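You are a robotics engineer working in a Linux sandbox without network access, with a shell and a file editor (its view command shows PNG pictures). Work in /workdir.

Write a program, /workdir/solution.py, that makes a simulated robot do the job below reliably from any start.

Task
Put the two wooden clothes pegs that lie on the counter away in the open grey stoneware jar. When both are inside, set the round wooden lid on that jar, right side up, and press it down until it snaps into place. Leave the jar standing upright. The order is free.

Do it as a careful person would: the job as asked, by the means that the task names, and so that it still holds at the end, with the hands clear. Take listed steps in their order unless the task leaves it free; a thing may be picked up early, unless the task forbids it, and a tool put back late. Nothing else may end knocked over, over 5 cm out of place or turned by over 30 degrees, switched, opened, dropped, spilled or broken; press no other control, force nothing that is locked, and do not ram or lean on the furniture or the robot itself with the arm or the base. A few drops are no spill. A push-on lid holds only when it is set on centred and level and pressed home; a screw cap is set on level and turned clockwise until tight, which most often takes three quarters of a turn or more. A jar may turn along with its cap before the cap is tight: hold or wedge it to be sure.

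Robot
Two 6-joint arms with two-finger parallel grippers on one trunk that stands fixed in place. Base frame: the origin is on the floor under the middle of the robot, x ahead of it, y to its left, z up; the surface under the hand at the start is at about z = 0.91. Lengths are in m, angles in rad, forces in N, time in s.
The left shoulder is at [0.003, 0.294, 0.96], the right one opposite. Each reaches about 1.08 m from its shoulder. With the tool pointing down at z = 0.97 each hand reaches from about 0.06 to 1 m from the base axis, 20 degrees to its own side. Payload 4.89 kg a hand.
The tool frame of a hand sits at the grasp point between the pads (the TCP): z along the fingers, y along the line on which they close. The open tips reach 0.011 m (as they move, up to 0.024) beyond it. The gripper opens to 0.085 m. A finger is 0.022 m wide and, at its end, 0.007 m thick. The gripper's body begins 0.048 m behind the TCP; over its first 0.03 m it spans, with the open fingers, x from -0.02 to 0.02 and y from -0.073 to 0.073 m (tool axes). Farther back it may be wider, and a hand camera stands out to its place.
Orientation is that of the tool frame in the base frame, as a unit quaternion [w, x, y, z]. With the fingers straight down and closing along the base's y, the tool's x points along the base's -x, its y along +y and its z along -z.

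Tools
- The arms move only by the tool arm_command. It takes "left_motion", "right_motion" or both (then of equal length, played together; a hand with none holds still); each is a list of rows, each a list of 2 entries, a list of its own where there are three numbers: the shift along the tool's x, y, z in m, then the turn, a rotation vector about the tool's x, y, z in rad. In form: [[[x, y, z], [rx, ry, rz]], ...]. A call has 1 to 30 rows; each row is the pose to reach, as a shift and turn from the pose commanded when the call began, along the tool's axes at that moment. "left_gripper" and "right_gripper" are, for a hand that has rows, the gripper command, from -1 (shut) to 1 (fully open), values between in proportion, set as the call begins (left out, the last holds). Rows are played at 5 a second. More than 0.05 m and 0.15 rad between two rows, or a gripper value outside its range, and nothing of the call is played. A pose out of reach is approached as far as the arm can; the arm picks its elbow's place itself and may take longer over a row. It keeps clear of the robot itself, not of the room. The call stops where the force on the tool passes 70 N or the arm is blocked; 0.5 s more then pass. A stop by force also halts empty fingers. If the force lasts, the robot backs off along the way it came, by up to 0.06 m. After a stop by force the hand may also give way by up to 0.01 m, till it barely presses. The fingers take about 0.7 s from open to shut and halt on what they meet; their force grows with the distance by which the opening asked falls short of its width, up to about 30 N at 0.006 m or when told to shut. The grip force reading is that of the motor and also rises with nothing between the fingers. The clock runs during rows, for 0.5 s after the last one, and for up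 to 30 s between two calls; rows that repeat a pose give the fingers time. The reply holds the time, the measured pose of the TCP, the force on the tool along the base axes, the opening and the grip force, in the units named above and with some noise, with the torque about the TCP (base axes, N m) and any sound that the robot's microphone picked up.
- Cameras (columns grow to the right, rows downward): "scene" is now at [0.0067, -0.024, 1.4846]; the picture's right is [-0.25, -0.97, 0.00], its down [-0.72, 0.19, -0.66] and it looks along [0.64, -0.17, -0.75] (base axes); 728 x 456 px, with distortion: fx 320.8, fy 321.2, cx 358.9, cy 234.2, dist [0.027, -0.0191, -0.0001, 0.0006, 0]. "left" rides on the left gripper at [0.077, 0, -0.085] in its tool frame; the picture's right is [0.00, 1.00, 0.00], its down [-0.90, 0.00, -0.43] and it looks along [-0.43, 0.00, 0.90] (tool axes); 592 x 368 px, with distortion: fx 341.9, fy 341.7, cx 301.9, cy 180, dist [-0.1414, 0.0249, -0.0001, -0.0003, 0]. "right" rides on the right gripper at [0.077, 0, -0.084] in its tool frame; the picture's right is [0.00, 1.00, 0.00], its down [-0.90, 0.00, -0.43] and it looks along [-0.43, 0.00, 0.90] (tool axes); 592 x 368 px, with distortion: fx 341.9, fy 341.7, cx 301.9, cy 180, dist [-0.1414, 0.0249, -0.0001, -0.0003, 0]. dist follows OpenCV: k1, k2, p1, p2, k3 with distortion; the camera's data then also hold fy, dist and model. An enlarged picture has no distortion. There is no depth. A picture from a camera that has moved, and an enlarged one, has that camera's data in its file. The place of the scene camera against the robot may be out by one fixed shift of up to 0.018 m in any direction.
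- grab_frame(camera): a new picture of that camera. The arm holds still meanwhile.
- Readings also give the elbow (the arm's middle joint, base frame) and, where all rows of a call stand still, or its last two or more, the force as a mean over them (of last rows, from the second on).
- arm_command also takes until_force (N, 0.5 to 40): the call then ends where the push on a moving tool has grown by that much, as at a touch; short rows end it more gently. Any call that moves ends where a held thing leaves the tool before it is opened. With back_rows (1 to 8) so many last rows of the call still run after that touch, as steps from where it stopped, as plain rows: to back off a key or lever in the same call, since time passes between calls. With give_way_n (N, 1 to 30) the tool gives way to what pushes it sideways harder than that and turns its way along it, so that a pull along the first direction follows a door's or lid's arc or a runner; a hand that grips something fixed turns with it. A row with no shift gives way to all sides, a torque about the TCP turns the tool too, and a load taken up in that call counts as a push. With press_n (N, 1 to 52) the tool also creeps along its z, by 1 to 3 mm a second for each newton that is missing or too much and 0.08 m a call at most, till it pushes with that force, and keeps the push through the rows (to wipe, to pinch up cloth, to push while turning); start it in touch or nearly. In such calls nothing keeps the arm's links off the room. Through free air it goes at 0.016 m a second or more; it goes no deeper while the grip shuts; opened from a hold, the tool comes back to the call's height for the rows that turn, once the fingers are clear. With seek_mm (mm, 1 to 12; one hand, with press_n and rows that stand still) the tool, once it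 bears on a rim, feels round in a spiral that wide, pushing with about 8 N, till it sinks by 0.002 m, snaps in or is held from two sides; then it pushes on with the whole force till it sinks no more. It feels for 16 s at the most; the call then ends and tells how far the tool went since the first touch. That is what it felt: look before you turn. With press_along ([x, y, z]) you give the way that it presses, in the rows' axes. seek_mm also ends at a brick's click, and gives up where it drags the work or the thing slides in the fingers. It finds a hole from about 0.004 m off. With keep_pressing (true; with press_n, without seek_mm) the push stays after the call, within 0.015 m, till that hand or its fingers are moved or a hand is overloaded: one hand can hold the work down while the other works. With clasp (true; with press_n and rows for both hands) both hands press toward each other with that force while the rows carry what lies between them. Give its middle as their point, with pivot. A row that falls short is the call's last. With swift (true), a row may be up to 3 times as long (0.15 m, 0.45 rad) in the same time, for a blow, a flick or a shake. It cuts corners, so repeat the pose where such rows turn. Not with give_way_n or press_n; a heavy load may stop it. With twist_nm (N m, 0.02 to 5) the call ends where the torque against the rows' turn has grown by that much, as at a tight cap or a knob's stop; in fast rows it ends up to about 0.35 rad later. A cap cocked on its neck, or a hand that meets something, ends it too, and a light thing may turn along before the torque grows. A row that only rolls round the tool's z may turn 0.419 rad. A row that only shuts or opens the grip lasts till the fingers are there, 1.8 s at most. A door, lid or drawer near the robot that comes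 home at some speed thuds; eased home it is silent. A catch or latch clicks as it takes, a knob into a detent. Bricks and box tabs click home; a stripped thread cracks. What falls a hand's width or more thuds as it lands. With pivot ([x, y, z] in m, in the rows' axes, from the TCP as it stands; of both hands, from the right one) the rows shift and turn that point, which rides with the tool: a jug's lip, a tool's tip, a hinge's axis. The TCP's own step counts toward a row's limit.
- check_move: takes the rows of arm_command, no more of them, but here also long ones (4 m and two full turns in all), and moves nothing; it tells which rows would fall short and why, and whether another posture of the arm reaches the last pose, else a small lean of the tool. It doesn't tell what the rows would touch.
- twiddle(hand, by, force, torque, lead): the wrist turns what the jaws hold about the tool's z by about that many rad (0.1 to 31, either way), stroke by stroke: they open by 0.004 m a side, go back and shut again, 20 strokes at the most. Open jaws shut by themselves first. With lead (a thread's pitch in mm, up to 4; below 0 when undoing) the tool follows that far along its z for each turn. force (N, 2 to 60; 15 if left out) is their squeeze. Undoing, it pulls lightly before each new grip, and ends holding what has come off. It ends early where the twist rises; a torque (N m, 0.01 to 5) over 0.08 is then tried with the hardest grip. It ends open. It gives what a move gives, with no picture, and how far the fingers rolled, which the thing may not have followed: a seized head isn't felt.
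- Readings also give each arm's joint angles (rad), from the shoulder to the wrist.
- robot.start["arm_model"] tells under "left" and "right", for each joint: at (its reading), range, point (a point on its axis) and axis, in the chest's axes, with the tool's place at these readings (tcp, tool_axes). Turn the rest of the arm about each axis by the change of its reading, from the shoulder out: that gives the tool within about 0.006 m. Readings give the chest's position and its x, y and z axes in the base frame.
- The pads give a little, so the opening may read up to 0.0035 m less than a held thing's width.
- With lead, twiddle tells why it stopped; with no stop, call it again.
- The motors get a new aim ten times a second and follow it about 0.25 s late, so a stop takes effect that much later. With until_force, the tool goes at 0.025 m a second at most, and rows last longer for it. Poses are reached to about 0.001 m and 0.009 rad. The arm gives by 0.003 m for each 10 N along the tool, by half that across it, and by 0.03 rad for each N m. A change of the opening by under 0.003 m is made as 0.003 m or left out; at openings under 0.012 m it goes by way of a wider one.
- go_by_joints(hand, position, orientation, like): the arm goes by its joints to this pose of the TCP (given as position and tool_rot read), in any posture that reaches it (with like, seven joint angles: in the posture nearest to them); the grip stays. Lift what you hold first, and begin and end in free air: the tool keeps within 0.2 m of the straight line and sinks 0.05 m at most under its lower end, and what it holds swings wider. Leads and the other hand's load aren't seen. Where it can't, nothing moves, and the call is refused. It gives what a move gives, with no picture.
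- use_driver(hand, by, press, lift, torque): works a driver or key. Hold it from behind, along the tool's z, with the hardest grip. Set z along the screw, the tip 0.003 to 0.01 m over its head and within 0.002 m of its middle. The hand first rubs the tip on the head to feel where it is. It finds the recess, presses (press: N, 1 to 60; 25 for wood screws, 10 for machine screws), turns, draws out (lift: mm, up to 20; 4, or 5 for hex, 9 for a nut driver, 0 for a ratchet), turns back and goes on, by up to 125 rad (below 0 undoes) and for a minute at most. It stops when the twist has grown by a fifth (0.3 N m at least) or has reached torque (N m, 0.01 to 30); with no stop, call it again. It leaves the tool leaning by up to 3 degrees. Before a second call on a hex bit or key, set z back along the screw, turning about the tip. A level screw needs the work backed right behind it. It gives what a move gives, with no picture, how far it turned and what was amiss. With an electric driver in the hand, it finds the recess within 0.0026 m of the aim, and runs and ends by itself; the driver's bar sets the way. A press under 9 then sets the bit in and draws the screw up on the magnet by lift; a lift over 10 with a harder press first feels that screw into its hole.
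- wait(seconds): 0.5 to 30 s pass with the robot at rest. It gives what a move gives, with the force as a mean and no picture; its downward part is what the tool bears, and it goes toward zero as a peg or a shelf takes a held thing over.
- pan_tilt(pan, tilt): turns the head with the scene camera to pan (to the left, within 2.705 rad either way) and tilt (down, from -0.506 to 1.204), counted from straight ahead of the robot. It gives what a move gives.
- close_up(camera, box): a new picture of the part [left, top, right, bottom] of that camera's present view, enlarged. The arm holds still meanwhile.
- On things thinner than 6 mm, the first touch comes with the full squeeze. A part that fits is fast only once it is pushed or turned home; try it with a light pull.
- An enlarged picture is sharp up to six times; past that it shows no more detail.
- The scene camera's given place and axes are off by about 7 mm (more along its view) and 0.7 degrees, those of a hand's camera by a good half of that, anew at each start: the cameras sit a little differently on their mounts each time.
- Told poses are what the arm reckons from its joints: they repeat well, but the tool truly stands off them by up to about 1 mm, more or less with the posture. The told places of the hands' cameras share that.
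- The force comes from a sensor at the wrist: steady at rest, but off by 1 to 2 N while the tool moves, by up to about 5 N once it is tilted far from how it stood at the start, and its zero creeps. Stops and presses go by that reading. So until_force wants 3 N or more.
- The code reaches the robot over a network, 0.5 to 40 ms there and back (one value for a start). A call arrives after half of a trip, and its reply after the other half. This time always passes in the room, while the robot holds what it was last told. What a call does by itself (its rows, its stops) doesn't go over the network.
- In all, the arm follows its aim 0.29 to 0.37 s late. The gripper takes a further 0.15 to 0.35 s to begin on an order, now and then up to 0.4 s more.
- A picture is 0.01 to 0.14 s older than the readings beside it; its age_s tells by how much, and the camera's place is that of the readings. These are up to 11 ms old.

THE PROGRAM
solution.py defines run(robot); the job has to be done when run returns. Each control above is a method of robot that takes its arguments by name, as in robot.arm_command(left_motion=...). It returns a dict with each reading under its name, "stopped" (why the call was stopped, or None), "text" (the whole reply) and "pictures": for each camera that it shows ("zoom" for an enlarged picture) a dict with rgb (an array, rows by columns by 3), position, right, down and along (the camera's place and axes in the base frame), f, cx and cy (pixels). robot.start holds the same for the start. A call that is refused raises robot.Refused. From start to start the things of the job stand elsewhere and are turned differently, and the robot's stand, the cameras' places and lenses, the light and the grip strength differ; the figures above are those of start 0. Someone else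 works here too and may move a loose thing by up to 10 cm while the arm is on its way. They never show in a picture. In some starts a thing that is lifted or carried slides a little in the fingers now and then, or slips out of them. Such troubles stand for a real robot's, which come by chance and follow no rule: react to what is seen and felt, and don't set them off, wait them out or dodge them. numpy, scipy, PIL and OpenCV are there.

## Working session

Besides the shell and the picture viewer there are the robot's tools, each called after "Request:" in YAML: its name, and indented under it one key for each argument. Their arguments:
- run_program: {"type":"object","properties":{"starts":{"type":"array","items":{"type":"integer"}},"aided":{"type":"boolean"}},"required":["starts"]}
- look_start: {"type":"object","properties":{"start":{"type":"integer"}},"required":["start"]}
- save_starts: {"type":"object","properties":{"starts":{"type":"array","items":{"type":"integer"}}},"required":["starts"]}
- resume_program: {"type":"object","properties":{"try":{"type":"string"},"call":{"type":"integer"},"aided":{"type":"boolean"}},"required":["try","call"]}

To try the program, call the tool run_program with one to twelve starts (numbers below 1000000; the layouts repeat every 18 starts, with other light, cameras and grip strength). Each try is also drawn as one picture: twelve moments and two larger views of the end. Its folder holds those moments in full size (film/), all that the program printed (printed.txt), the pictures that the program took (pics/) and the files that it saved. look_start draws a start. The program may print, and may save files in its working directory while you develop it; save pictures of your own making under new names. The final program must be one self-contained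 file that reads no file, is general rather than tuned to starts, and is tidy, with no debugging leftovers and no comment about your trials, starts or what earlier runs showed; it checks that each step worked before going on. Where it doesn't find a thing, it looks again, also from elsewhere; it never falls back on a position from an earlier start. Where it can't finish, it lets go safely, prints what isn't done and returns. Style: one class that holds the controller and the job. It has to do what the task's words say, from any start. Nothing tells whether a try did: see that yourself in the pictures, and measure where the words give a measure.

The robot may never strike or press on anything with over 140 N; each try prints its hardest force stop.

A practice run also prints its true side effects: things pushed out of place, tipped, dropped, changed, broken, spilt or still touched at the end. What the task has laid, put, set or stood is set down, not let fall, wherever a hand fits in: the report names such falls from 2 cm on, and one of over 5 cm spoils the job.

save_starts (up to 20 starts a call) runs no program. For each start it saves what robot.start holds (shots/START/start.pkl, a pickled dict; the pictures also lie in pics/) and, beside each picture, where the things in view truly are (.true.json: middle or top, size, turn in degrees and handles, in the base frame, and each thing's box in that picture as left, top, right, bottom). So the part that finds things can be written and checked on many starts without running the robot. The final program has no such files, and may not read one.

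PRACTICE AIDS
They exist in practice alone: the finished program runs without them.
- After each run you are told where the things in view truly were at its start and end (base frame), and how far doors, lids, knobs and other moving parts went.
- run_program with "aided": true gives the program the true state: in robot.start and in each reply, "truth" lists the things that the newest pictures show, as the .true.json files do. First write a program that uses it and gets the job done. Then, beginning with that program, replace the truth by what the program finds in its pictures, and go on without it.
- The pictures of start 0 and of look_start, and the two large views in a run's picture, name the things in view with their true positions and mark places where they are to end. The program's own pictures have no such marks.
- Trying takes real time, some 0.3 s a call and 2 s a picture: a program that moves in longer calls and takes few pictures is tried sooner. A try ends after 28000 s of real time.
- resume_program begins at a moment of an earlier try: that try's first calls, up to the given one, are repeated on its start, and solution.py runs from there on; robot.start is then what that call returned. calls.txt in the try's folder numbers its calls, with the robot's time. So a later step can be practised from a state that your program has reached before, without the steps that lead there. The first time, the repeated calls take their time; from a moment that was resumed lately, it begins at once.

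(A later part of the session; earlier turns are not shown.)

Request:
run_program:
  starts: [3000,3001,3002,3003,3004,3005,3006,3007,3008,3009,3010,3011]

```text
start 3000: the program ran to its end; ended at 366 s after 291 calls; force stops 0; side effects: none; picture: runs/039_start3000/film.png
truly, at the start (base frame, m): clothes peg middle [0.38, -0.337, 0.915], turned -155.0 degrees; clothes peg middle [0.467, -0.277, 0.915], turned -146.0 degrees; stoneware jar middle [0.554, 0.036, 0.971], turned 167.0 degrees; lid middle [0.46, 0.2, 0.924], turned -90.0 degrees
truly, at the end (base frame, m): stoneware jar middle [0.552, 0.03, 0.971], turned 168.0 degrees; lid middle [0.552, 0.03, 1.036], turned -91.0 degrees; kitchen scale tare button middle [0.568, -0.521, 0.929], slid to -0.0 (shut 0.0, open 0.002); radish seed dish middle [0.68, -0.29, 0.933], turned -90.0 degrees; kitchen scale middle [0.65, -0.46, 0.919], turned -86.0 degrees; rag middle [0.668, 0.282, 0.915], its own corners [[0.525, 0.359, 0.911], [0.624, 0.145, 0.911], [0.775, 0.189, 0.924], [0.586, 0.331, 0.914]], 61% lying open
truly, parts that move: clothes peg leg turns from 0 (shut) to 16 (open) degrees: -0 at the start, -0 to -0 on the way, -0 at the end; clothes peg leg turns from 0 (shut) to 16 (open) degrees: -0 at the start, -0 to -0 on the way, -0 at the end; kitchen scale tare button slides from 0 (shut) to 2 (open) mm: -0 at the start, -0 to -0 on the way, -0 at the end; clothes peg leg turns from 0 (shut) to 16 (open) degrees: -0 at the start, -0 to 0.7 on the way, -0 at the end; seed cupboard drawer slides from 0 (shut) to 475 (open) mm: 0 at the start, 0 to 0 on the way, 0 at the end; clothes peg leg turns from 0 (shut) to 16 (open) degrees: -0 at the start, -0 to -0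 on the way, -0 at the end; clothes peg leg turns from 0 (shut) to 16 (open) degrees: -0 at the start, -0 to -0 on the way, -0 at the end; clothes peg leg turns from 0 (shut) to 16 (open) degrees: -0 at the start, -0 to -0 on the way, -0 at the end
Done: both pegs are in the jar and its lid has snapped into place.

start 3001: the program ran to its end; ended at 233 s after 187 calls; force stops 0; side effects: none; picture: runs/039_start3001/film.png
truly, at the start (base frame, m): clothes peg middle [0.379, -0.031, 0.915], turned -169.0 degrees; clothes peg middle [0.441, -0.494, 0.915], turned 116.0 degrees; stoneware jar middle [0.555, -0.012, 0.971], turned -139.0 degrees; lid middle [0.46, 0.15, 0.924], turned -90.0 degrees; clothes peg leg middle [0.376, -0.04, 0.915], turned to -0.0 degrees (shut 0.0, open 16.0); rag middle [0.668, 0.232, 0.915], its own corners [[0.525, 0.309, 0.911], [0.624, 0.095, 0.911], [0.775, 0.139, 0.924], [0.586, 0.281, 0.914]], 61% lying open; radish seed pouch middle [0.77, 0.114, 0.973]; mesh lid middle [0.7, -0.1, 0.919], turned -90.0 degrees
truly, at the end (base frame, m): stoneware jar middle [0.556, -0.018, 0.971], turned -143.0 degrees; lid middle [0.555, -0.018, 1.037], turned -91.0 degrees; radish seed dish middle [0.68, -0.34, 0.933], turned -90.0 degrees; kitchen scale tare button middle [0.568, -0.571, 0.929], slid to -0.0 (shut 0.0, open 0.002)
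truly, parts that move: clothes peg leg turns from 0 (shut) to 16 (open) degrees: -0 at the start, -0 to -0 on the way, -0 at the end; clothes peg leg turns from 0 (shut) to 16 (open) degrees: -0 at the start, -0 to -0 on the way, -0 at the end; kitchen scale tare button slides from 0 (shut) to 2 (open) mm: -0 at the start, -0 to -0 on the way, -0 at the end; seed cupboard drawer slides from 0 (shut) to 475 (open) mm: 0 at the start, 0 to 0 on the way, 0 at the end; dial turns from 0 (shut) to 355 (open) degrees: 0 at the start, 0 to 0 on the way, 0 at the end; clothes peg leg turns from 0 (shut) to 16 (open) degrees: -0 at the start, -0 to -0 on the way, -0 at the end; clothes peg leg turns from 0 (shut) to 16 (open) degrees: -0 at the start, -0 to -0 on the way, -0 at the end; clothes peg leg turns from 0 (shut) to 16 (open) degrees: -0 at the start, -0 to -0 on the way, -0 at the end
Done: both pegs are in the jar and its lid has snapped into place.

start 3002: the program ran to its end; ended at 275 s after 217 calls; force stops 0; side effects: none; picture: runs/039_start3002/film.png
truly, at the start (base frame, m): clothes peg middle [0.417, -0.205, 0.915], turned 101.0 degrees; clothes peg middle [0.27, -0.302, 0.915], turned 162.0 degrees; stoneware jar middle [0.557, 0.002, 0.971], turned 171.0 degrees; clothes peg leg middle [0.408, -0.202, 0.915], turned to -0.0 degrees (shut 0.0, open 16.0); lid middle [0.46, 0.2, 0.924], turned -90.0 degrees; clothes peg leg middle [0.263, -0.307, 0.915], turned to -0.0 degrees (shut 0.0, open 16.0)
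truly, at the end (base frame, m): stoneware jar middle [0.557, -0.006, 0.971], turned 170.0 degrees; kitchen scale tare button middle [0.568, -0.521, 0.929], slid to -0.0 (shut 0.0, open 0.002); lid middle [0.557, -0.006, 1.036], turned -88.0 degrees; radish seed dish middle [0.68, -0.29, 0.933], turned -90.0 degrees; kitchen scale middle [0.65, -0.46, 0.919], turned -86.0 degrees; rag middle [0.668, 0.282, 0.915], its own corners [[0.525, 0.359, 0.911], [0.624, 0.145, 0.911], [0.775, 0.189, 0.924], [0.586, 0.331, 0.914]], 61% lying open
truly, parts that move: clothes peg leg turns from 0 (shut) to 16 (open) degrees: -0 at the start, -0 to -0 on the way, -0 at the end; clothes peg leg turns from 0 (shut) to 16 (open) degrees: -0 at the start, -0 to -0 on the way, -0 at the end; kitchen scale tare button slides from 0 (shut) to 2 (open) mm: -0 at the start, -0 to -0 on the way, -0 at the end; clothes peg leg turns from 0 (shut) to 16 (open) degrees: -0 at the start, -0 to -0 on the way, -0 at the end; seed cupboard drawer slides from 0 (shut) to 475 (open) mm: 0 at the start, 0 to 0 on the way, 0 at the end; clothes peg leg turns from 0 (shut) to 16 (open) degrees: -0 at the start, -0 to -0 on the way, -0 at the end; clothes peg leg turns from 0 (shut) to 16 (open) degrees: -0 at the start, -0 to -0 on the way, -0 at the end; clothes peg leg turns from 0 (shut) to 16 (open) degrees: -0 at the start, -0 to -0 on the way, -0 at the end
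Done: both pegs are in the jar and its lid has snapped into place.

start 3003: the program ran to its end; ended at 323 s after 265 calls; force stops 0; side effects: none; picture: runs/039_start3003/film.png
truly, at the start (base frame, m): clothes peg middle [0.317, -0.048, 0.915], turned -90.0 degrees; clothes peg middle [0.468, -0.431, 0.915], turned -3.0 degrees; stoneware jar middle [0.556, 0.063, 0.971], turned 90.0 degrees; lid middle [0.46, 0.2, 0.924], turned -90.0 degrees; rag middle [0.668, 0.282, 0.915], its own corners [[0.525, 0.359, 0.911], [0.624, 0.145, 0.911], [0.775, 0.189, 0.924], [0.586, 0.331, 0.914]], 61% lying open; radish seed pouch middle [0.77, 0.164, 0.973]; clothes peg leg middle [0.325, -0.053, 0.915], turned to -0.0 degrees (shut 0.0, open 16.0)
truly, at the end (base frame, m): stoneware jar middle [0.554, 0.056, 0.971], turned 90.0 degrees; lid middle [0.554, 0.056, 1.036], turned -89.0 degrees; kitchen scale tare button middle [0.568, -0.521, 0.929], slid to -0.0 (shut 0.0, open 0.002); radish seed dish middle [0.68, -0.29, 0.933], turned -90.0 degrees; kitchen scale middle [0.65, -0.46, 0.919], turned -86.0 degrees; rag middle [0.668, 0.282, 0.915], its own corners [[0.525, 0.359, 0.911], [0.624, 0.145, 0.911], [0.775, 0.189, 0.924], [0.586, 0.331, 0.914]], 61% lying open
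truly, parts that move: clothes peg leg turns from 0 (shut) to 16 (open) degrees: -0 at the start, -0 to -0 on the way, -0 at the end; kitchen scale tare button slides from 0 (shut) to 2 (open) mm: -0 at the start, -0 to -0 on the way, -0 at the end; clothes peg leg turns from 0 (shut) to 16 (open) degrees: -0 at the start, -0 to -0 on the way, -0 at the end; seed cupboard drawer slides from 0 (shut) to 475 (open) mm: 0 at the start, 0 to 0 on the way, 0 at the end; clothes peg leg turns from 0 (shut) to 16 (open) degrees: -0 at the start, -0 to -0 on the way, -0 at the end; dial turns from 0 (shut) to 355 (open) degrees: 0 at the start, 0 to 0 on the way, 0 at the end; clothes peg leg turns from 0 (shut) to 16 (open) degrees: -0 at the start, -0 to -0 on the way, -0 at the end; clothes peg leg turns from 0 (shut) to 16 (open) degrees: -0 at the start, -0 to -0 on the way, -0 at the end
Done: both pegs are in the jar and its lid has snapped into place.

start 3004: the program ran to its end; ended at 291 s after 225 calls; force stops 0; side effects: none; picture: runs/039_start3004/film.png
truly, at the start (base frame, m): clothes peg middle [0.418, 0.034, 0.915], turned -174.0 degrees; clothes peg middle [0.246, -0.188, 0.915], turned 97.0 degrees; stoneware jar middle [0.551, 0.029, 0.971], turned 11.0 degrees; lid middle [0.46, 0.25, 0.924], turned -90.0 degrees; clothes peg leg middle [0.414, 0.026, 0.915], turned to -0.0 degrees (shut 0.0, open 16.0); clothes peg leg middle [0.238, -0.184, 0.915], turned to -0.0 degrees (shut 0.0, open 16.0); rag middle [0.668, 0.332, 0.915], its own corners [[0.525, 0.409, 0.911], [0.624, 0.195, 0.911], [0.775, 0.239, 0.924], [0.586, 0.381, 0.914]], 61% lying open; radish seed pouch middle [0.77, 0.214, 0.973]
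truly, at the end (base frame, m): stoneware jar middle [0.552, 0.025, 0.971], turned 11.0 degrees; kitchen scale tare button middle [0.568, -0.471, 0.929], slid to -0.0 (shut 0.0, open 0.002); lid middle [0.552, 0.025, 1.036], turned -91.0 degrees; kitchen scale middle [0.65, -0.41, 0.919], turned -86.0 degrees; rag middle [0.668, 0.332, 0.915], its own corners [[0.525, 0.409, 0.911], [0.624, 0.195, 0.911], [0.775, 0.239, 0.924], [0.586, 0.381, 0.914]], 61% lying open; radish seed dish middle [0.68, -0.24, 0.933], turned -90.0 degrees
truly, parts that move: clothes peg leg turns from 0 (shut) to 16 (open) degrees: -0 at the start, -0 to -0 on the way, -0 at the end; clothes peg leg turns from 0 (shut) to 16 (open) degrees: -0 at the start, -0 to -0 on the way, -0 at the end; kitchen scale tare button slides from 0 (shut) to 2 (open) mm: -0 at the start, -0 to -0 on the way, -0 at the end; clothes peg leg turns from 0 (shut) to 16 (open) degrees: -0 at the start, -0 to -0 on the way, -0 at the end; seed cupboard drawer slides from 0 (shut) to 475 (open) mm: 0 at the start, 0 to 0 on the way, 0 at the end; clothes peg leg turns from 0 (shut) to 16 (open) degrees: -0 at the start, -0 to -0 on the way, -0 at the end; right crockery cupboard door turns from 0 (shut) to 108 (open) degrees: 0 at the start, 0 to 0 on the way, 0 at the end; clothes peg leg turns from 0 (shut) to 16 (open) degrees: -0 at the start, -0 to -0 on the way, -0 at the end
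Done: both pegs are in the jar and its lid has snapped into place.

start 3005: the program ran to its end; ended at 321 s after 260 calls; force stops 0; side effects: none; picture: runs/039_start3005/film.png
truly, at the start (base frame, m): clothes peg middle [0.403, -0.177, 0.915], turned 44.0 degrees; clothes peg middle [0.318, -0.057, 0.915], turned -177.0 degrees; stoneware jar middle [0.58, 0.034, 0.971], turned 161.0 degrees; lid middle [0.46, 0.2, 0.924], turned -90.0 degrees; clothes peg leg middle [0.401, -0.168, 0.915], turned to -0.0 degrees (shut 0.0, open 16.0); clothes peg leg middle [0.314, -0.065, 0.915], turned to -0.0 degrees (shut 0.0, open 16.0)
truly, at the end (base frame, m): stoneware jar middle [0.581, 0.03, 0.971], turned 160.0 degrees; lid middle [0.581, 0.03, 1.036], turned -90.0 degrees; kitchen scale tare button middle [0.568, -0.521, 0.929], slid to -0.0 (shut 0.0, open 0.002); radish seed dish middle [0.68, -0.29, 0.933], turned -90.0 degrees; kitchen scale middle [0.65, -0.46, 0.919], turned -86.0 degrees; rag middle [0.668, 0.282, 0.915], its own corners [[0.525, 0.359, 0.911], [0.624, 0.145, 0.911], [0.775, 0.189, 0.924], [0.586, 0.331, 0.914]], 61% lying open
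truly, parts that move: clothes peg leg turns from 0 (shut) to 16 (open) degrees: -0 at the start, -0 to -0 on the way, -0 at the end; clothes peg leg turns from 0 (shut) to 16 (open) degrees: -0 at the start, -0 to -0 on the way, -0 at the end; clothes peg leg turns from 0 (shut) to 16 (open) degrees: -0 at the start, -0 to -0 on the way, -0 at the end; kitchen scale tare button slides from 0 (shut) to 2 (open) mm: -0 at the start, -0 to -0 on the way, -0 at the end; seed cupboard drawer slides from 0 (shut) to 475 (open) mm: 0 at the start, 0 to 0 on the way, 0 at the end; clothes peg leg turns from 0 (shut) to 16 (open) degrees: -0 at the start, -0 to -0 on the way, -0 at the end; clothes peg leg turns from 0 (shut) to 16 (open) degrees: -0 at the start, -0 to -0 on the way, -0 at the end; clothes peg leg turns from 0 (shut) to 16 (open) degrees: -0 at the start, -0 to -0 on the way, -0 at the end
Done: both pegs are in the jar and its lid has snapped into place.

start 3006: the program ran to its end; ended at 337 s after 266 calls; force stops 0; side effects: none; picture: runs/039_start3006/film.png
truly, at the start (base frame, m): clothes peg middle [0.465, 0.02, 0.915], turned -70.0 degrees; clothes peg middle [0.424, -0.381, 0.915], turned 47.0 degrees; stoneware jar middle [0.618, -0.01, 0.971], turned 55.0 degrees; lid middle [0.51, 0.2, 0.924], turned -90.0 degrees; clothes peg leg middle [0.473, 0.018, 0.915], turned to -0.0 degrees (shut 0.0, open 16.0); clothes peg leg middle [0.421, -0.372, 0.915], turned to -0.0 degrees (shut 0.0, open 16.0); radish seed dish middle [0.73, -0.29, 0.933], turned -90.0 degrees; kitchen scale tare button middle [0.618, -0.521, 0.929], slid to -0.0 (shut 0.0, open 0.002); rag middle [0.718, 0.282, 0.915], its own corners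 [[0.575, 0.359, 0.911], [0.674, 0.145, 0.911], [0.825, 0.189, 0.924], [0.636, 0.331, 0.914]], 61% lying open; kitchen scale middle [0.7, -0.46, 0.919], turned -86.0 degrees; radish seed pouch middle [0.82, 0.164, 0.973]
truly, at the end (base frame, m): stoneware jar middle [0.619, -0.018, 0.971], turned 55.0 degrees; lid middle [0.619, -0.018, 1.036], turned -88.0 degrees; kitchen scale tare button middle [0.618, -0.521, 0.929], slid to -0.0 (shut 0.0, open 0.002)
truly, parts that move: clothes peg leg turns from 0 (shut) to 16 (open) degrees: -0 at the start, -0 to -0 on the way, -0 at the end; clothes peg leg turns from 0 (shut) to 16 (open) degrees: -0 at the start, -0 to -0 on the way, -0 at the end; kitchen scale tare button slides from 0 (shut) to 2 (open) mm: -0 at the start, -0 to -0 on the way, -0 at the end; clothes peg leg turns from 0 (shut) to 16 (open) degrees: -0 at the start, -0 to -0 on the way, -0 at the end; seed cupboard drawer slides from 0 (shut) to 475 (open) mm: 0 at the start, 0 to 0 on the way, 0 at the end; clothes peg leg turns from 0 (shut) to 16 (open) degrees: 0.1 at the start, 0.1 to 0.1 on the way, 0.1 at the end; clothes peg leg turns from 0 (shut) to 16 (open) degrees: 0.1 at the start, 0.1 to 0.1 on the way, 0.1 at the end; clothes peg leg turns from 0 (shut) to 16 (open) degrees: 0.1 at the start, 0.1 to 0.1 on the way, 0.1 at the end
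Done: both pegs are in the jar and its lid has snapped into place.

start 3007: the program ran to its end; ended at 297 s after 217 calls; force stops 0; side effects: none; picture: runs/039_start3007/film.png
truly, at the start (base frame, m): clothes peg middle [0.501, 0.055, 0.915], turned 9.0 degrees; clothes peg middle [0.45, -0.24, 0.915], turned 31.0 degrees; stoneware jar middle [0.63, 0.074, 0.971], turned -102.0 degrees; clothes peg leg middle [0.45, -0.231, 0.915], turned to -0.0 degrees (shut 0.0, open 16.0); lid middle [0.51, 0.25, 0.924], turned -90.0 degrees
truly, at the end (base frame, m): stoneware jar middle [0.631, 0.067, 0.971], turned -104.0 degrees; lid middle [0.631, 0.067, 1.036], turned -91.0 degrees; kitchen scale tare button middle [0.618, -0.471, 0.929], slid to -0.0 (shut 0.0, open 0.002)
truly, parts that move: clothes peg leg turns from 0 (shut) to 16 (open) degrees: -0 at the start, -0 to -0 on the way, -0 at the end; kitchen scale tare button slides from 0 (shut) to 2 (open) mm: -0 at the start, -0 to -0 on the way, -0 at the end; clothes peg leg turns from 0 (shut) to 16 (open) degrees: -0 at the start, -0 to -0 on the way, -0 at the end; clothes peg leg turns from 0 (shut) to 16 (open) degrees: -0 at the start, -0 to -0 on the way, -0 at the end; seed cupboard drawer slides from 0 (shut) to 475 (open) mm: 0 at the start, 0 to 0 on the way, 0 at the end; clothes peg leg turns from 0 (shut) to 16 (open) degrees: -0 at the start, -0 to -0 on the way, -0 at the end; clothes peg leg turns from 0 (shut) to 16 (open) degrees: -0 at the start, -0 to -0 on the way, -0 at the end; clothes peg leg turns from 0 (shut) to 16 (open) degrees: -0 at the start, -0 to -0 on the way, -0 at the end
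Done: both pegs are in the jar and its lid has snapped into place.

start 3008: the program ran to its end; ended at 275 s after 219 calls; force stops 0; side effects: none; picture: runs/039_start3008/film.png
truly, at the start (base frame, m): clothes peg middle [0.338, -0.27, 0.915], turned -112.0 degrees; clothes peg middle [0.302, -0.118, 0.915], turned -60.0 degrees; stoneware jar middle [0.594, 0.02, 0.971], turned 91.0 degrees; lid middle [0.46, 0.15, 0.924], turned -90.0 degrees; clothes peg leg middle [0.311, -0.118, 0.915], turned to -0.0 degrees (shut 0.0, open 16.0); rag middle [0.668, 0.232, 0.915], its own corners [[0.525, 0.309, 0.911], [0.624, 0.095, 0.911], [0.775, 0.139, 0.924], [0.586, 0.281, 0.914]], 61% lying open; clothes peg leg middle [0.343, -0.277, 0.915], turned to -0.0 degrees (shut 0.0, open 16.0); radish seed pouch middle [0.77, 0.114, 0.973]
truly, at the end (base frame, m): stoneware jar middle [0.594, 0.015, 0.971], turned 90.0 degrees; radish seed dish middle [0.68, -0.34, 0.933], turned -90.0 degrees; lid middle [0.594, 0.015, 1.036], turned -89.0 degrees; kitchen scale tare button middle [0.568, -0.571, 0.929], slid to -0.0 (shut 0.0, open 0.002)
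truly, parts that move: clothes peg leg turns from 0 (shut) to 16 (open) degrees: -0 at the start, -0 to -0 on the way, -0 at the end; clothes peg leg turns from 0 (shut) to 16 (open) degrees: -0 at the start, -0 to -0 on the way, -0 at the end; clothes peg leg turns from 0 (shut) to 16 (open) degrees: -0 at the start, -0 to -0 on the way, -0 at the end; seed cupboard drawer slides from 0 (shut) to 475 (open) mm: 0 at the start, 0 to 0 on the way, 0 at the end; clothes peg leg turns from 0 (shut) to 16 (open) degrees: -0 at the start, -0 to -0 on the way, -0 at the end; clothes peg leg turns from 0 (shut) to 16 (open) degrees: -0 at the start, -0 to -0 on the way, -0 at the end; clothes peg leg turns from 0 (shut) to 16 (open) degrees: -0 at the start, -0 to -0 on the way, -0 at the end; clothes peg leg turns from 0 (shut) to 16 (open) degrees: -0 at the start, -0 to -0 on the way, -0 at the end
Done: both pegs are in the jar and its lid has snapped into place.

start 3009: the program ran to its end; ended at 233 s after 187 calls; force stops 0; side effects: none; picture: runs/039_start3009/film.png
truly, at the start (base frame, m): clothes peg middle [0.298, -0.362, 0.915], turned -47.0 degrees; clothes peg middle [0.289, -0.225, 0.915], turned 56.0 degrees; stoneware jar middle [0.558, -0.006, 0.971], turned 100.0 degrees; lid middle [0.46, 0.15, 0.924], turned -90.0 degrees; radish seed dish middle [0.68, -0.34, 0.933], turned -90.0 degrees; clothes peg leg middle [0.307, -0.36, 0.915], turned to -0.0 degrees (shut 0.0, open 16.0); clothes peg leg middle [0.285, -0.217, 0.915], turned to -0.0 degrees (shut 0.0, open 16.0); kitchen scale middle [0.65, -0.51, 0.919], turned -86.0 degrees; mesh lid middle [0.7, -0.1, 0.919], turned -90.0 degrees; kitchen scale tare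 button middle [0.568, -0.571, 0.929], slid to -0.0 (shut 0.0, open 0.002)
truly, at the end (base frame, m): stoneware jar middle [0.557, -0.01, 0.971], turned 98.0 degrees; lid middle [0.557, -0.01, 1.036], turned -89.0 degrees; radish seed dish middle [0.68, -0.34, 0.933], turned -90.0 degrees; kitchen scale tare button middle [0.568, -0.571, 0.929], slid to -0.0 (shut 0.0, open 0.002)
truly, parts that move: clothes peg leg turns from 0 (shut) to 16 (open) degrees: -0 at the start, -0 to -0 on the way, -0 at the end; clothes peg leg turns from 0 (shut) to 16 (open) degrees: -0 at the start, -0 to -0 on the way, -0 at the end; kitchen scale tare button slides from 0 (shut) to 2 (open) mm: -0 at the start, -0 to -0 on the way, -0 at the end; clothes peg leg turns from 0 (shut) to 16 (open) degrees: -0 at the start, -0 to -0 on the way, -0 at the end; seed cupboard drawer slides from 0 (shut) to 475 (open) mm: 0 at the start, 0 to 0 on the way, 0 at the end; clothes peg leg turns from 0 (shut) to 16 (open) degrees: -0 at the start, -0 to -0 on the way, -0 at the end; clothes peg leg turns from 0 (shut) to 16 (open) degrees: -0 at the start, -0 to -0 on the way, -0 at the end; clothes peg leg turns from 0 (shut) to 16 (open) degrees: -0 at the start, -0 to -0 on the way, -0 at the end
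Done: both pegs are in the jar and its lid has snapped into place.

start 3010: the program ran to its end; ended at 273 s after 208 calls; force stops 0; side effects: none; picture: runs/039_start3010/film.png
truly, at the start (base frame, m): clothes peg middle [0.456, -0.43, 0.915], turned -102.0 degrees; clothes peg middle [0.308, -0.231, 0.915], turned -74.0 degrees; stoneware jar middle [0.621, -0.069, 0.971], turned 151.0 degrees; lid middle [0.51, 0.15, 0.924], turned -90.0 degrees; clothes peg leg middle [0.317, -0.233, 0.915], turned to -0.0 degrees (shut 0.0, open 16.0); clothes peg leg middle [0.463, -0.436, 0.915], turned to -0.0 degrees (shut 0.0, open 16.0)
truly, at the end (base frame, m): stoneware jar middle [0.622, -0.076, 0.971], turned 150.0 degrees; lid middle [0.622, -0.076, 1.036], turned -90.0 degrees
truly, parts that move: clothes peg leg turns from 0 (shut) to 16 (open) degrees: -0 at the start, -0 to -0 on the way, -0 at the end; clothes peg leg turns from 0 (shut) to 16 (open) degrees: -0 at the start, -0 to -0 on the way, -0 at the end; clothes peg leg turns from 0 (shut) to 16 (open) degrees: -0 at the start, -0 to -0 on the way, -0 at the end; kitchen scale tare button slides from 0 (shut) to 2 (open) mm: -0 at the start, -0 to -0 on the way, -0 at the end; seed cupboard drawer slides from 0 (shut) to 475 (open) mm: 0 at the start, 0 to 0 on the way, 0 at the end; dial turns from 0 (shut) to 355 (open) degrees: 0 at the start, 0 to 0 on the way, 0 at the end; clothes peg leg turns from 0 (shut) to 16 (open) degrees: -0 at the start, -0 to -0 on the way, -0 at the end; clothes peg leg turns from 0 (shut) to 16 (open) degrees: -0 at the start, -0 to -0 on the way, -0 at the end
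Done: both pegs are in the jar and its lid has snapped into place.

start 3011: the program ran to its end; ended at 303 s after 233 calls; force stops 0; side effects: none; picture: runs/039_start3011/film.png
truly, at the start (base frame, m): clothes peg middle [0.482, -0.072, 0.915], turned 76.0 degrees; clothes peg middle [0.355, -0.074, 0.915], turned 117.0 degrees; stoneware jar middle [0.588, 0.049, 0.971], turned 90.0 degrees; lid middle [0.46, 0.2, 0.924], turned -90.0 degrees; clothes peg leg middle [0.347, -0.074, 0.915], turned to -0.0 degrees (shut 0.0, open 16.0); clothes peg leg middle [0.475, -0.066, 0.915], turned to -0.0 degrees (shut 0.0, open 16.0); rag middle [0.668, 0.282, 0.915], its own corners [[0.525, 0.359, 0.911], [0.624, 0.145, 0.911], [0.775, 0.189, 0.924], [0.586, 0.331, 0.914]], 61% lying open; radish seed pouch middle [0.77, 0.164, 0.973]
truly, at the end (base frame, m): stoneware jar middle [0.588, 0.047, 0.971], turned 89.0 degrees; lid middle [0.588, 0.047, 1.036], turned -89.0 degrees; kitchen scale tare button middle [0.568, -0.521, 0.929], slid to -0.0 (shut 0.0, open 0.002); radish seed dish middle [0.68, -0.29, 0.933], turned -90.0 degrees; kitchen scale middle [0.65, -0.46, 0.919], turned -86.0 degrees; rag middle [0.668, 0.282, 0.915], its own corners [[0.525, 0.359, 0.911], [0.624, 0.145, 0.911], [0.775, 0.189, 0.924], [0.586, 0.331, 0.914]], 61% lying open
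truly, parts that move: clothes peg leg turns from 0 (shut) to 16 (open) degrees: -0 at the start, -0 to -0 on the way, -0 at the end; clothes peg leg turns from 0 (shut) to 16 (open) degrees: -0 at the start, -0 to -0 on the way, -0 at the end; kitchen scale tare button slides from 0 (shut) to 2 (open) mm: -0 at the start, -0 to -0 on the way, -0 at the end; seed cupboard drawer slides from 0 (shut) to 475 (open) mm: 0 at the start, 0 to 0 on the way, 0 at the end; right crockery cupboard door turns from 0 (shut) to 108 (open) degrees: 0 at the start, 0 to 0 on the way, 0 at the end; clothes peg leg turns from 0 (shut) to 16 (open) degrees: -0 at the start, -0 to -0 on the way, -0 at the end; clothes peg leg turns from 0 (shut) to 16 (open) degrees: -0 at the start, -0 to -0 on the way, -0 at the end; clothes peg leg turns from 0 (shut) to 16 (open) degrees: -0 at the start, -0 to -0 on the way, -0 at the end
Done: both pegs are in the jar and its lid has snapped into place.
```

```bash
cd /workdir && cmp solution.py dev/clean_039.py && echo same && cat dev/inside.py && python3 dev/inside.py 039 && ls
```

```text
same
"""For each try: the last look straight into the jar, and the end of the film."""
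import sys, glob, json, numpy as np, cv2
tiles = []
for d in sorted(glob.glob('/workdir/runs/%s*' % sys.argv[1])):
    looks = []
    for f in sorted(glob.glob(d + '/pics/*t.json')):
        c = json.load(open(f))
        if abs(c['position'][2] - 1.252) < 0.004 and c['along'][2] < -0.9882: looks.append(f[:-4] + 'png')
    a = cv2.imread(looks[-1])[30:230, 200:400].copy()
    b = cv2.imread(sorted(glob.glob(d + '/film/*s.png'))[-1]); h, w = b.shape[:2]
    b = cv2.resize(b[int(.1 * h):int(.8 * h), int(.2 * w):int(.85 * w)], (296, 200), interpolation=cv2.INTER_AREA)
    a = np.uint8(255 * (a / 255.) ** 0.65)
    cv2.putText(b, d.split('start')[1], (4, 190), 0, 0.6, (0, 255, 255), 2); tiles.append(np.hstack([a, b]))
while len(tiles) % 3: tiles.append(tiles[0] * 0)
cv2.imwrite('/workdir/v/m.png', np.vstack([np.hstack(tiles[i:i + 3]) for i in range(0, len(tiles), 3)]))
__pycache__
dev
pics
runs
shots
solution.py
src
src_017
src_028
src_030
src_039
start0
v
```

View /workdir/v/m.png

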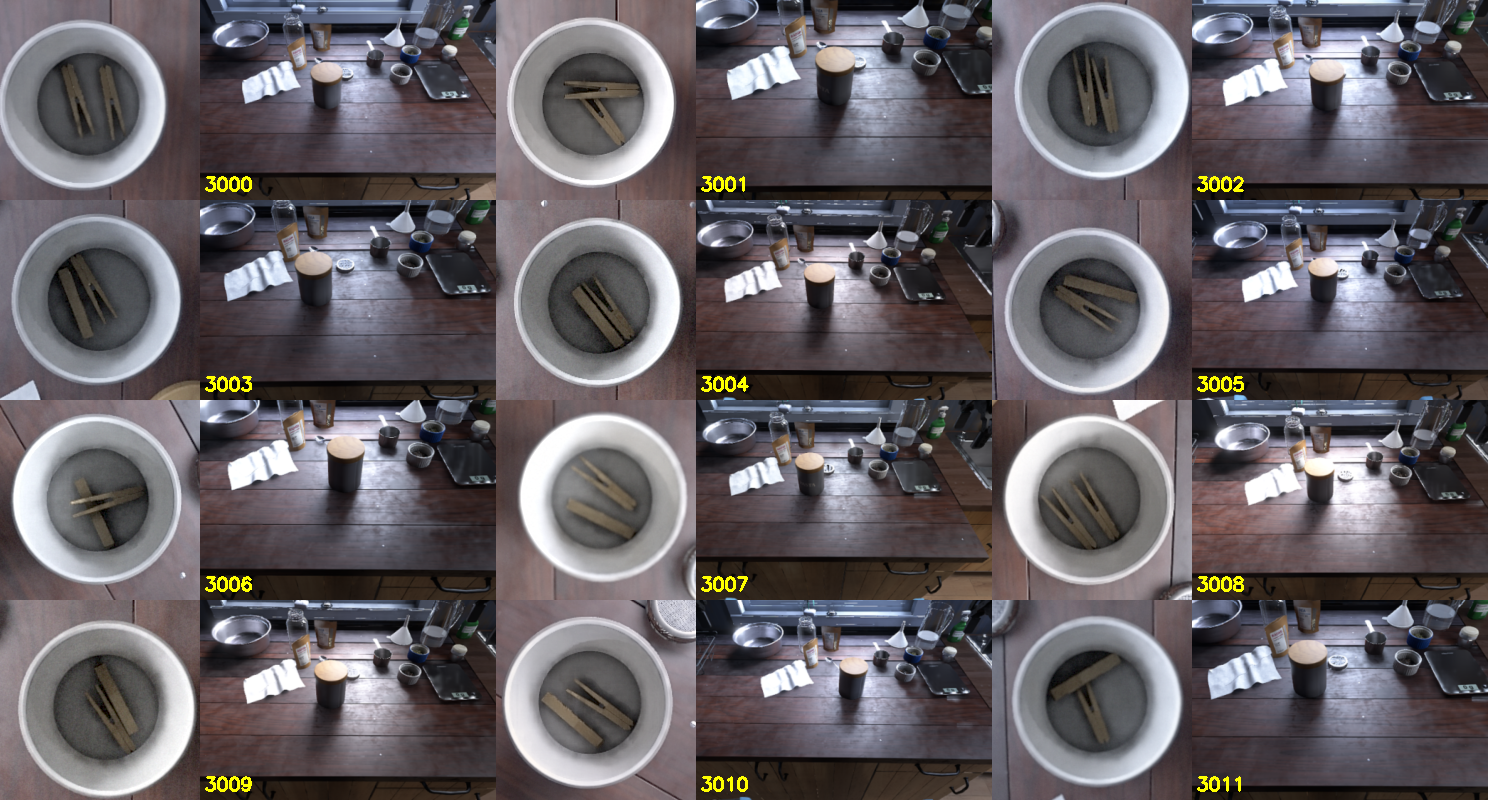

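```bash
cd /workdir && cmp solution.py dev/clean_039.py && echo same; ls runs | grep '^039'; d=$(ls -d runs/039*3000); ls $d; for d in runs/039*; do echo "$d $(wc -l < $d/calls.txt) $(cat $d/printed.txt | head -3 | tr '\n' ' ' | cut -c1-200)"; done; head -60 $(ls -d runs/039*3000)/calls.txt | cut -c1-200
```

```text
same
039_start3000
039_start3001
039_start3002
039_start3003
039_start3004
039_start3005
039_start3006
039_start3007
039_start3008
039_start3009
039_start3010
039_start3011
calls.txt
film
film.png
pics
printed.txt
solution.py
runs/039_start3000 291 Done: both pegs are in the jar and its lid has snapped into place. 
runs/039_start3001 187 Done: both pegs are in the jar and its lid has snapped into place. 
runs/039_start3002 217 Done: both pegs are in the jar and its lid has snapped into place. 
runs/039_start3003 265 Done: both pegs are in the jar and its lid has snapped into place. 
runs/039_start3004 225 Done: both pegs are in the jar and its lid has snapped into place. 
runs/039_start3005 260 Done: both pegs are in the jar and its lid has snapped into place. 
runs/039_start3006 266 Done: both pegs are in the jar and its lid has snapped into place. 
runs/039_start3007 217 Done: both pegs are in the jar and its lid has snapped into place. 
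runs/039_start3008 219 Done: both pegs are in the jar and its lid has snapped into place. 
runs/039_start3009 187 Done: both pegs are in the jar and its lid has snapped into place. 
runs/039_start3010 208 Done: both pegs are in the jar and its lid has snapped into place. 
runs/039_start3011 233 Done: both pegs are in the jar and its lid has snapped into place. 
1 0.1 s check_move
2 1.9 s arm_command
3 1.9 s check_move
4 3.8 s arm_command
5 4.9 s pan_tilt
6 5.0 s grab_frame
7 5.3 s check_move
8 8.3 s arm_command
9 9.1 s arm_command
10 9.1 s grab_frame
11 9.3 s check_move
12 12.7 s arm_command
13 13.6 s arm_command
14 13.6 s grab_frame
15 13.8 s check_move
16 18.8 s arm_command
17 21.0 s arm_command
18 21.8 s arm_command
19 21.9 s grab_frame
20 22.0 s check_move
21 25.2 s arm_command
22 25.2 s grab_frame
23 25.3 s check_move
24 28.6 s arm_command
25 29.4 s arm_command
26 29.4 s grab_frame
27 29.5 s check_move
28 32.7 s arm_command
29 32.8 s grab_frame
30 34.2 s check_move
31 36.0 s arm_command
32 36.8 s arm_command
33 36.9 s grab_frame
34 38.0 s check_move
35 39.1 s arm_command
36 39.1 s check_move
37 40.7 s arm_command
38 41.0 s check_move
39 42.4 s arm_command
40 42.5 s check_move
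41 47.5 s arm_command
42 50.9 s arm_command
43 50.9 s grab_frame
44 51.8 s arm_command
45 51.8 s grab_frame
46 57.3 s arm_command
47 58.1 s arm_command
48 58.1 s grab_frame
49 60.9 s arm_command
50 62.1 s arm_command
51 63.3 s arm_command
52 63.3 s check_move
53 63.7 s arm_command
54 65.7 s arm_command
55 65.8 s check_move
56 68.4 s arm_command
57 68.5 s grab_frame
58 69.8 s check_move
59 71.7 s arm_command
60 72.5 s arm_command
```

```bash
cd /workdir && grep -n "    def " solution.py
```

```text
50:    def __init__(self, robot):
75:    def wrap(angle):
79:    def toward(heading):
83:    def apart(one, other):
88:    def shifted(pose, shift):
92:    def raised(pose, height):
96:    def axes(heading, lean):
102:    def tip_length(opening):
106:    def pose_with(self, local, point, heading, lean):
112:    def measured(self, hand):
116:    def opening(self, hand):
119:    def joints(self, hand):
122:    def force(self, hand):
125:    def adopt_measured(self, hand):
130:    def rows(self, hand, path):
140:    def row_count(start, end, step):
144:    def play(self, paths, opening=None, **options):
166:    def move(self, goals, step=0.03, dwell=0, **options):
176:    def shift(self, hands, shift, **options):
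179:    def grip(self, hand, opening):
184:    def descend(self, goals, touch=7.0):
191:    def rise(self, hands, height=TRAVEL_HEIGHT, step=0.03):
198:    def travel(self, hand, goals, heights=(TRAVEL_HEIGHT,), margin=0.004):
207:    def park(self, *hands):
223:    def arm_geometry(self, hand):
230:    def forward(self, hand, joints):
241:    def solve(self, hand, pose, joints):
255:    def hand_balls(self, pose, opening, carried=()):
266:    def arm_balls(self, hand, joints):
275:    def posts(self):
285:    def gaps(self, balls, others=()):
297:    def room(self, pose, opening, carried=()):
301:    def follow(self, hand, corners, opening, margin):
307:        def gaps(pose, joints):
325:    def in_reach(self, paths):
336:    def plan(self, hand, goal, height, opening, margin):
356:    def project(picture, points):
370:    def sample(self, picture, points):
379:    def plan_view(self, picture, centre, half, cell):
386:    def woodiness(colours, dark=25.0):
391:    def peaks(score, least, apart, most):
401:    def ring_score(image, seen, radius, faint):
414:    def spot_jars(self, picture, around, half, least=0.3, slack=0.06):
424:    def spot_lids(self, picture, around, half, top, least=0.1):
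436:    def spot_pegs(self, picture, around, half, least=0.03):
446:            def patch(at_along, at_across, half_length, half_width):
458:    def fit_circle(self, picture, centre, radius, strength, search):
480:    def see_jar(self, picture, around, share=0.4, slack=0.0):
489:    def see_lid(self, picture, around, half=0.12):
498:    def fit_peg(self, picture, middle, heading):
502:        def band(half_width):
506:        def colours(x, y, heading):
510:        def mismatch(peg, shape):
525:    def see_peg(self, picture, around, half=0.17):
532:    def count_stowed(self, picture):
542:    def picture(self, camera):
552:    def turns(self, hand, headings=HEADINGS):
556:    def look_down(self, hand, point, height, headings=HEADINGS):
566:    def calibrate(self, hand, around):
590:    def views(self):
604:    def nearer_hand(point):
607:    def measure_jar(self, hand, around):
623:    def find_jar(self, hand):
632:    def align_head(self):
641:    def jar_moved(self, picture):
649:    def glance(self, picture):
660:    def find_peg(self):
677:    def measure_peg(self, guess):
686:    def peg_grasp(self, peg, along, turn, lean, opening):
693:    def choose_grasp(self, peg, styles, margin, hands=HANDS):
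705:    def holds_peg(self, hand):
708:    def take_peg(self, peg, hand, style):
734:    def carry_peg_low(self, hand, goals):
739:    def set_peg_down(self, hand):
747:    def lay_peg_handy(self, peg):
776:    def bring_peg_to_jar(self, hand):
788:    def hang_peg_into_jar(self, hand):
791:        def inside(heading):
821:    def stow_peg(self, peg):
845:    def count_in(self, expected):
850:    def stow_pegs(self):
867:    def measure_lid(self, guess):
880:    def find_lid(self):
891:    def clasp_poses(self, top, axis, gap):
899:    def clasp_axes(self):
911:    def flank_lid(self):
924:    def clasp_middle(self):
927:    def squeeze(self):
931:    def close_in(self, distance, **options):
935:    def tighten(self):
947:    def let_go_of_lid(self):
952:    def holds_lid(self):
955:    def carry_lid(self, middle, step=0.02):
965:    def clasp_lid(self, axis):
982:    def load(self):
986:    def lower_lid(self, most, free):
998:    def swing_lid(self, tilt, shift):
1006:    def ease_plug_in(self):
1027:    def sight_jar_past_lid(self, height):
1044:    def set_lid_down(self, rest, clear):
1050:    def set_lid_on(self):
1066:    def open_spot(self):
1071:    def take_lid_off(self):
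1088:    def touch_lid(self, hand):
1098:    def drag_lid(self):
1107:    def press_lid(self):
1122:    def close_jar(self):
1147:    def run(self):
```

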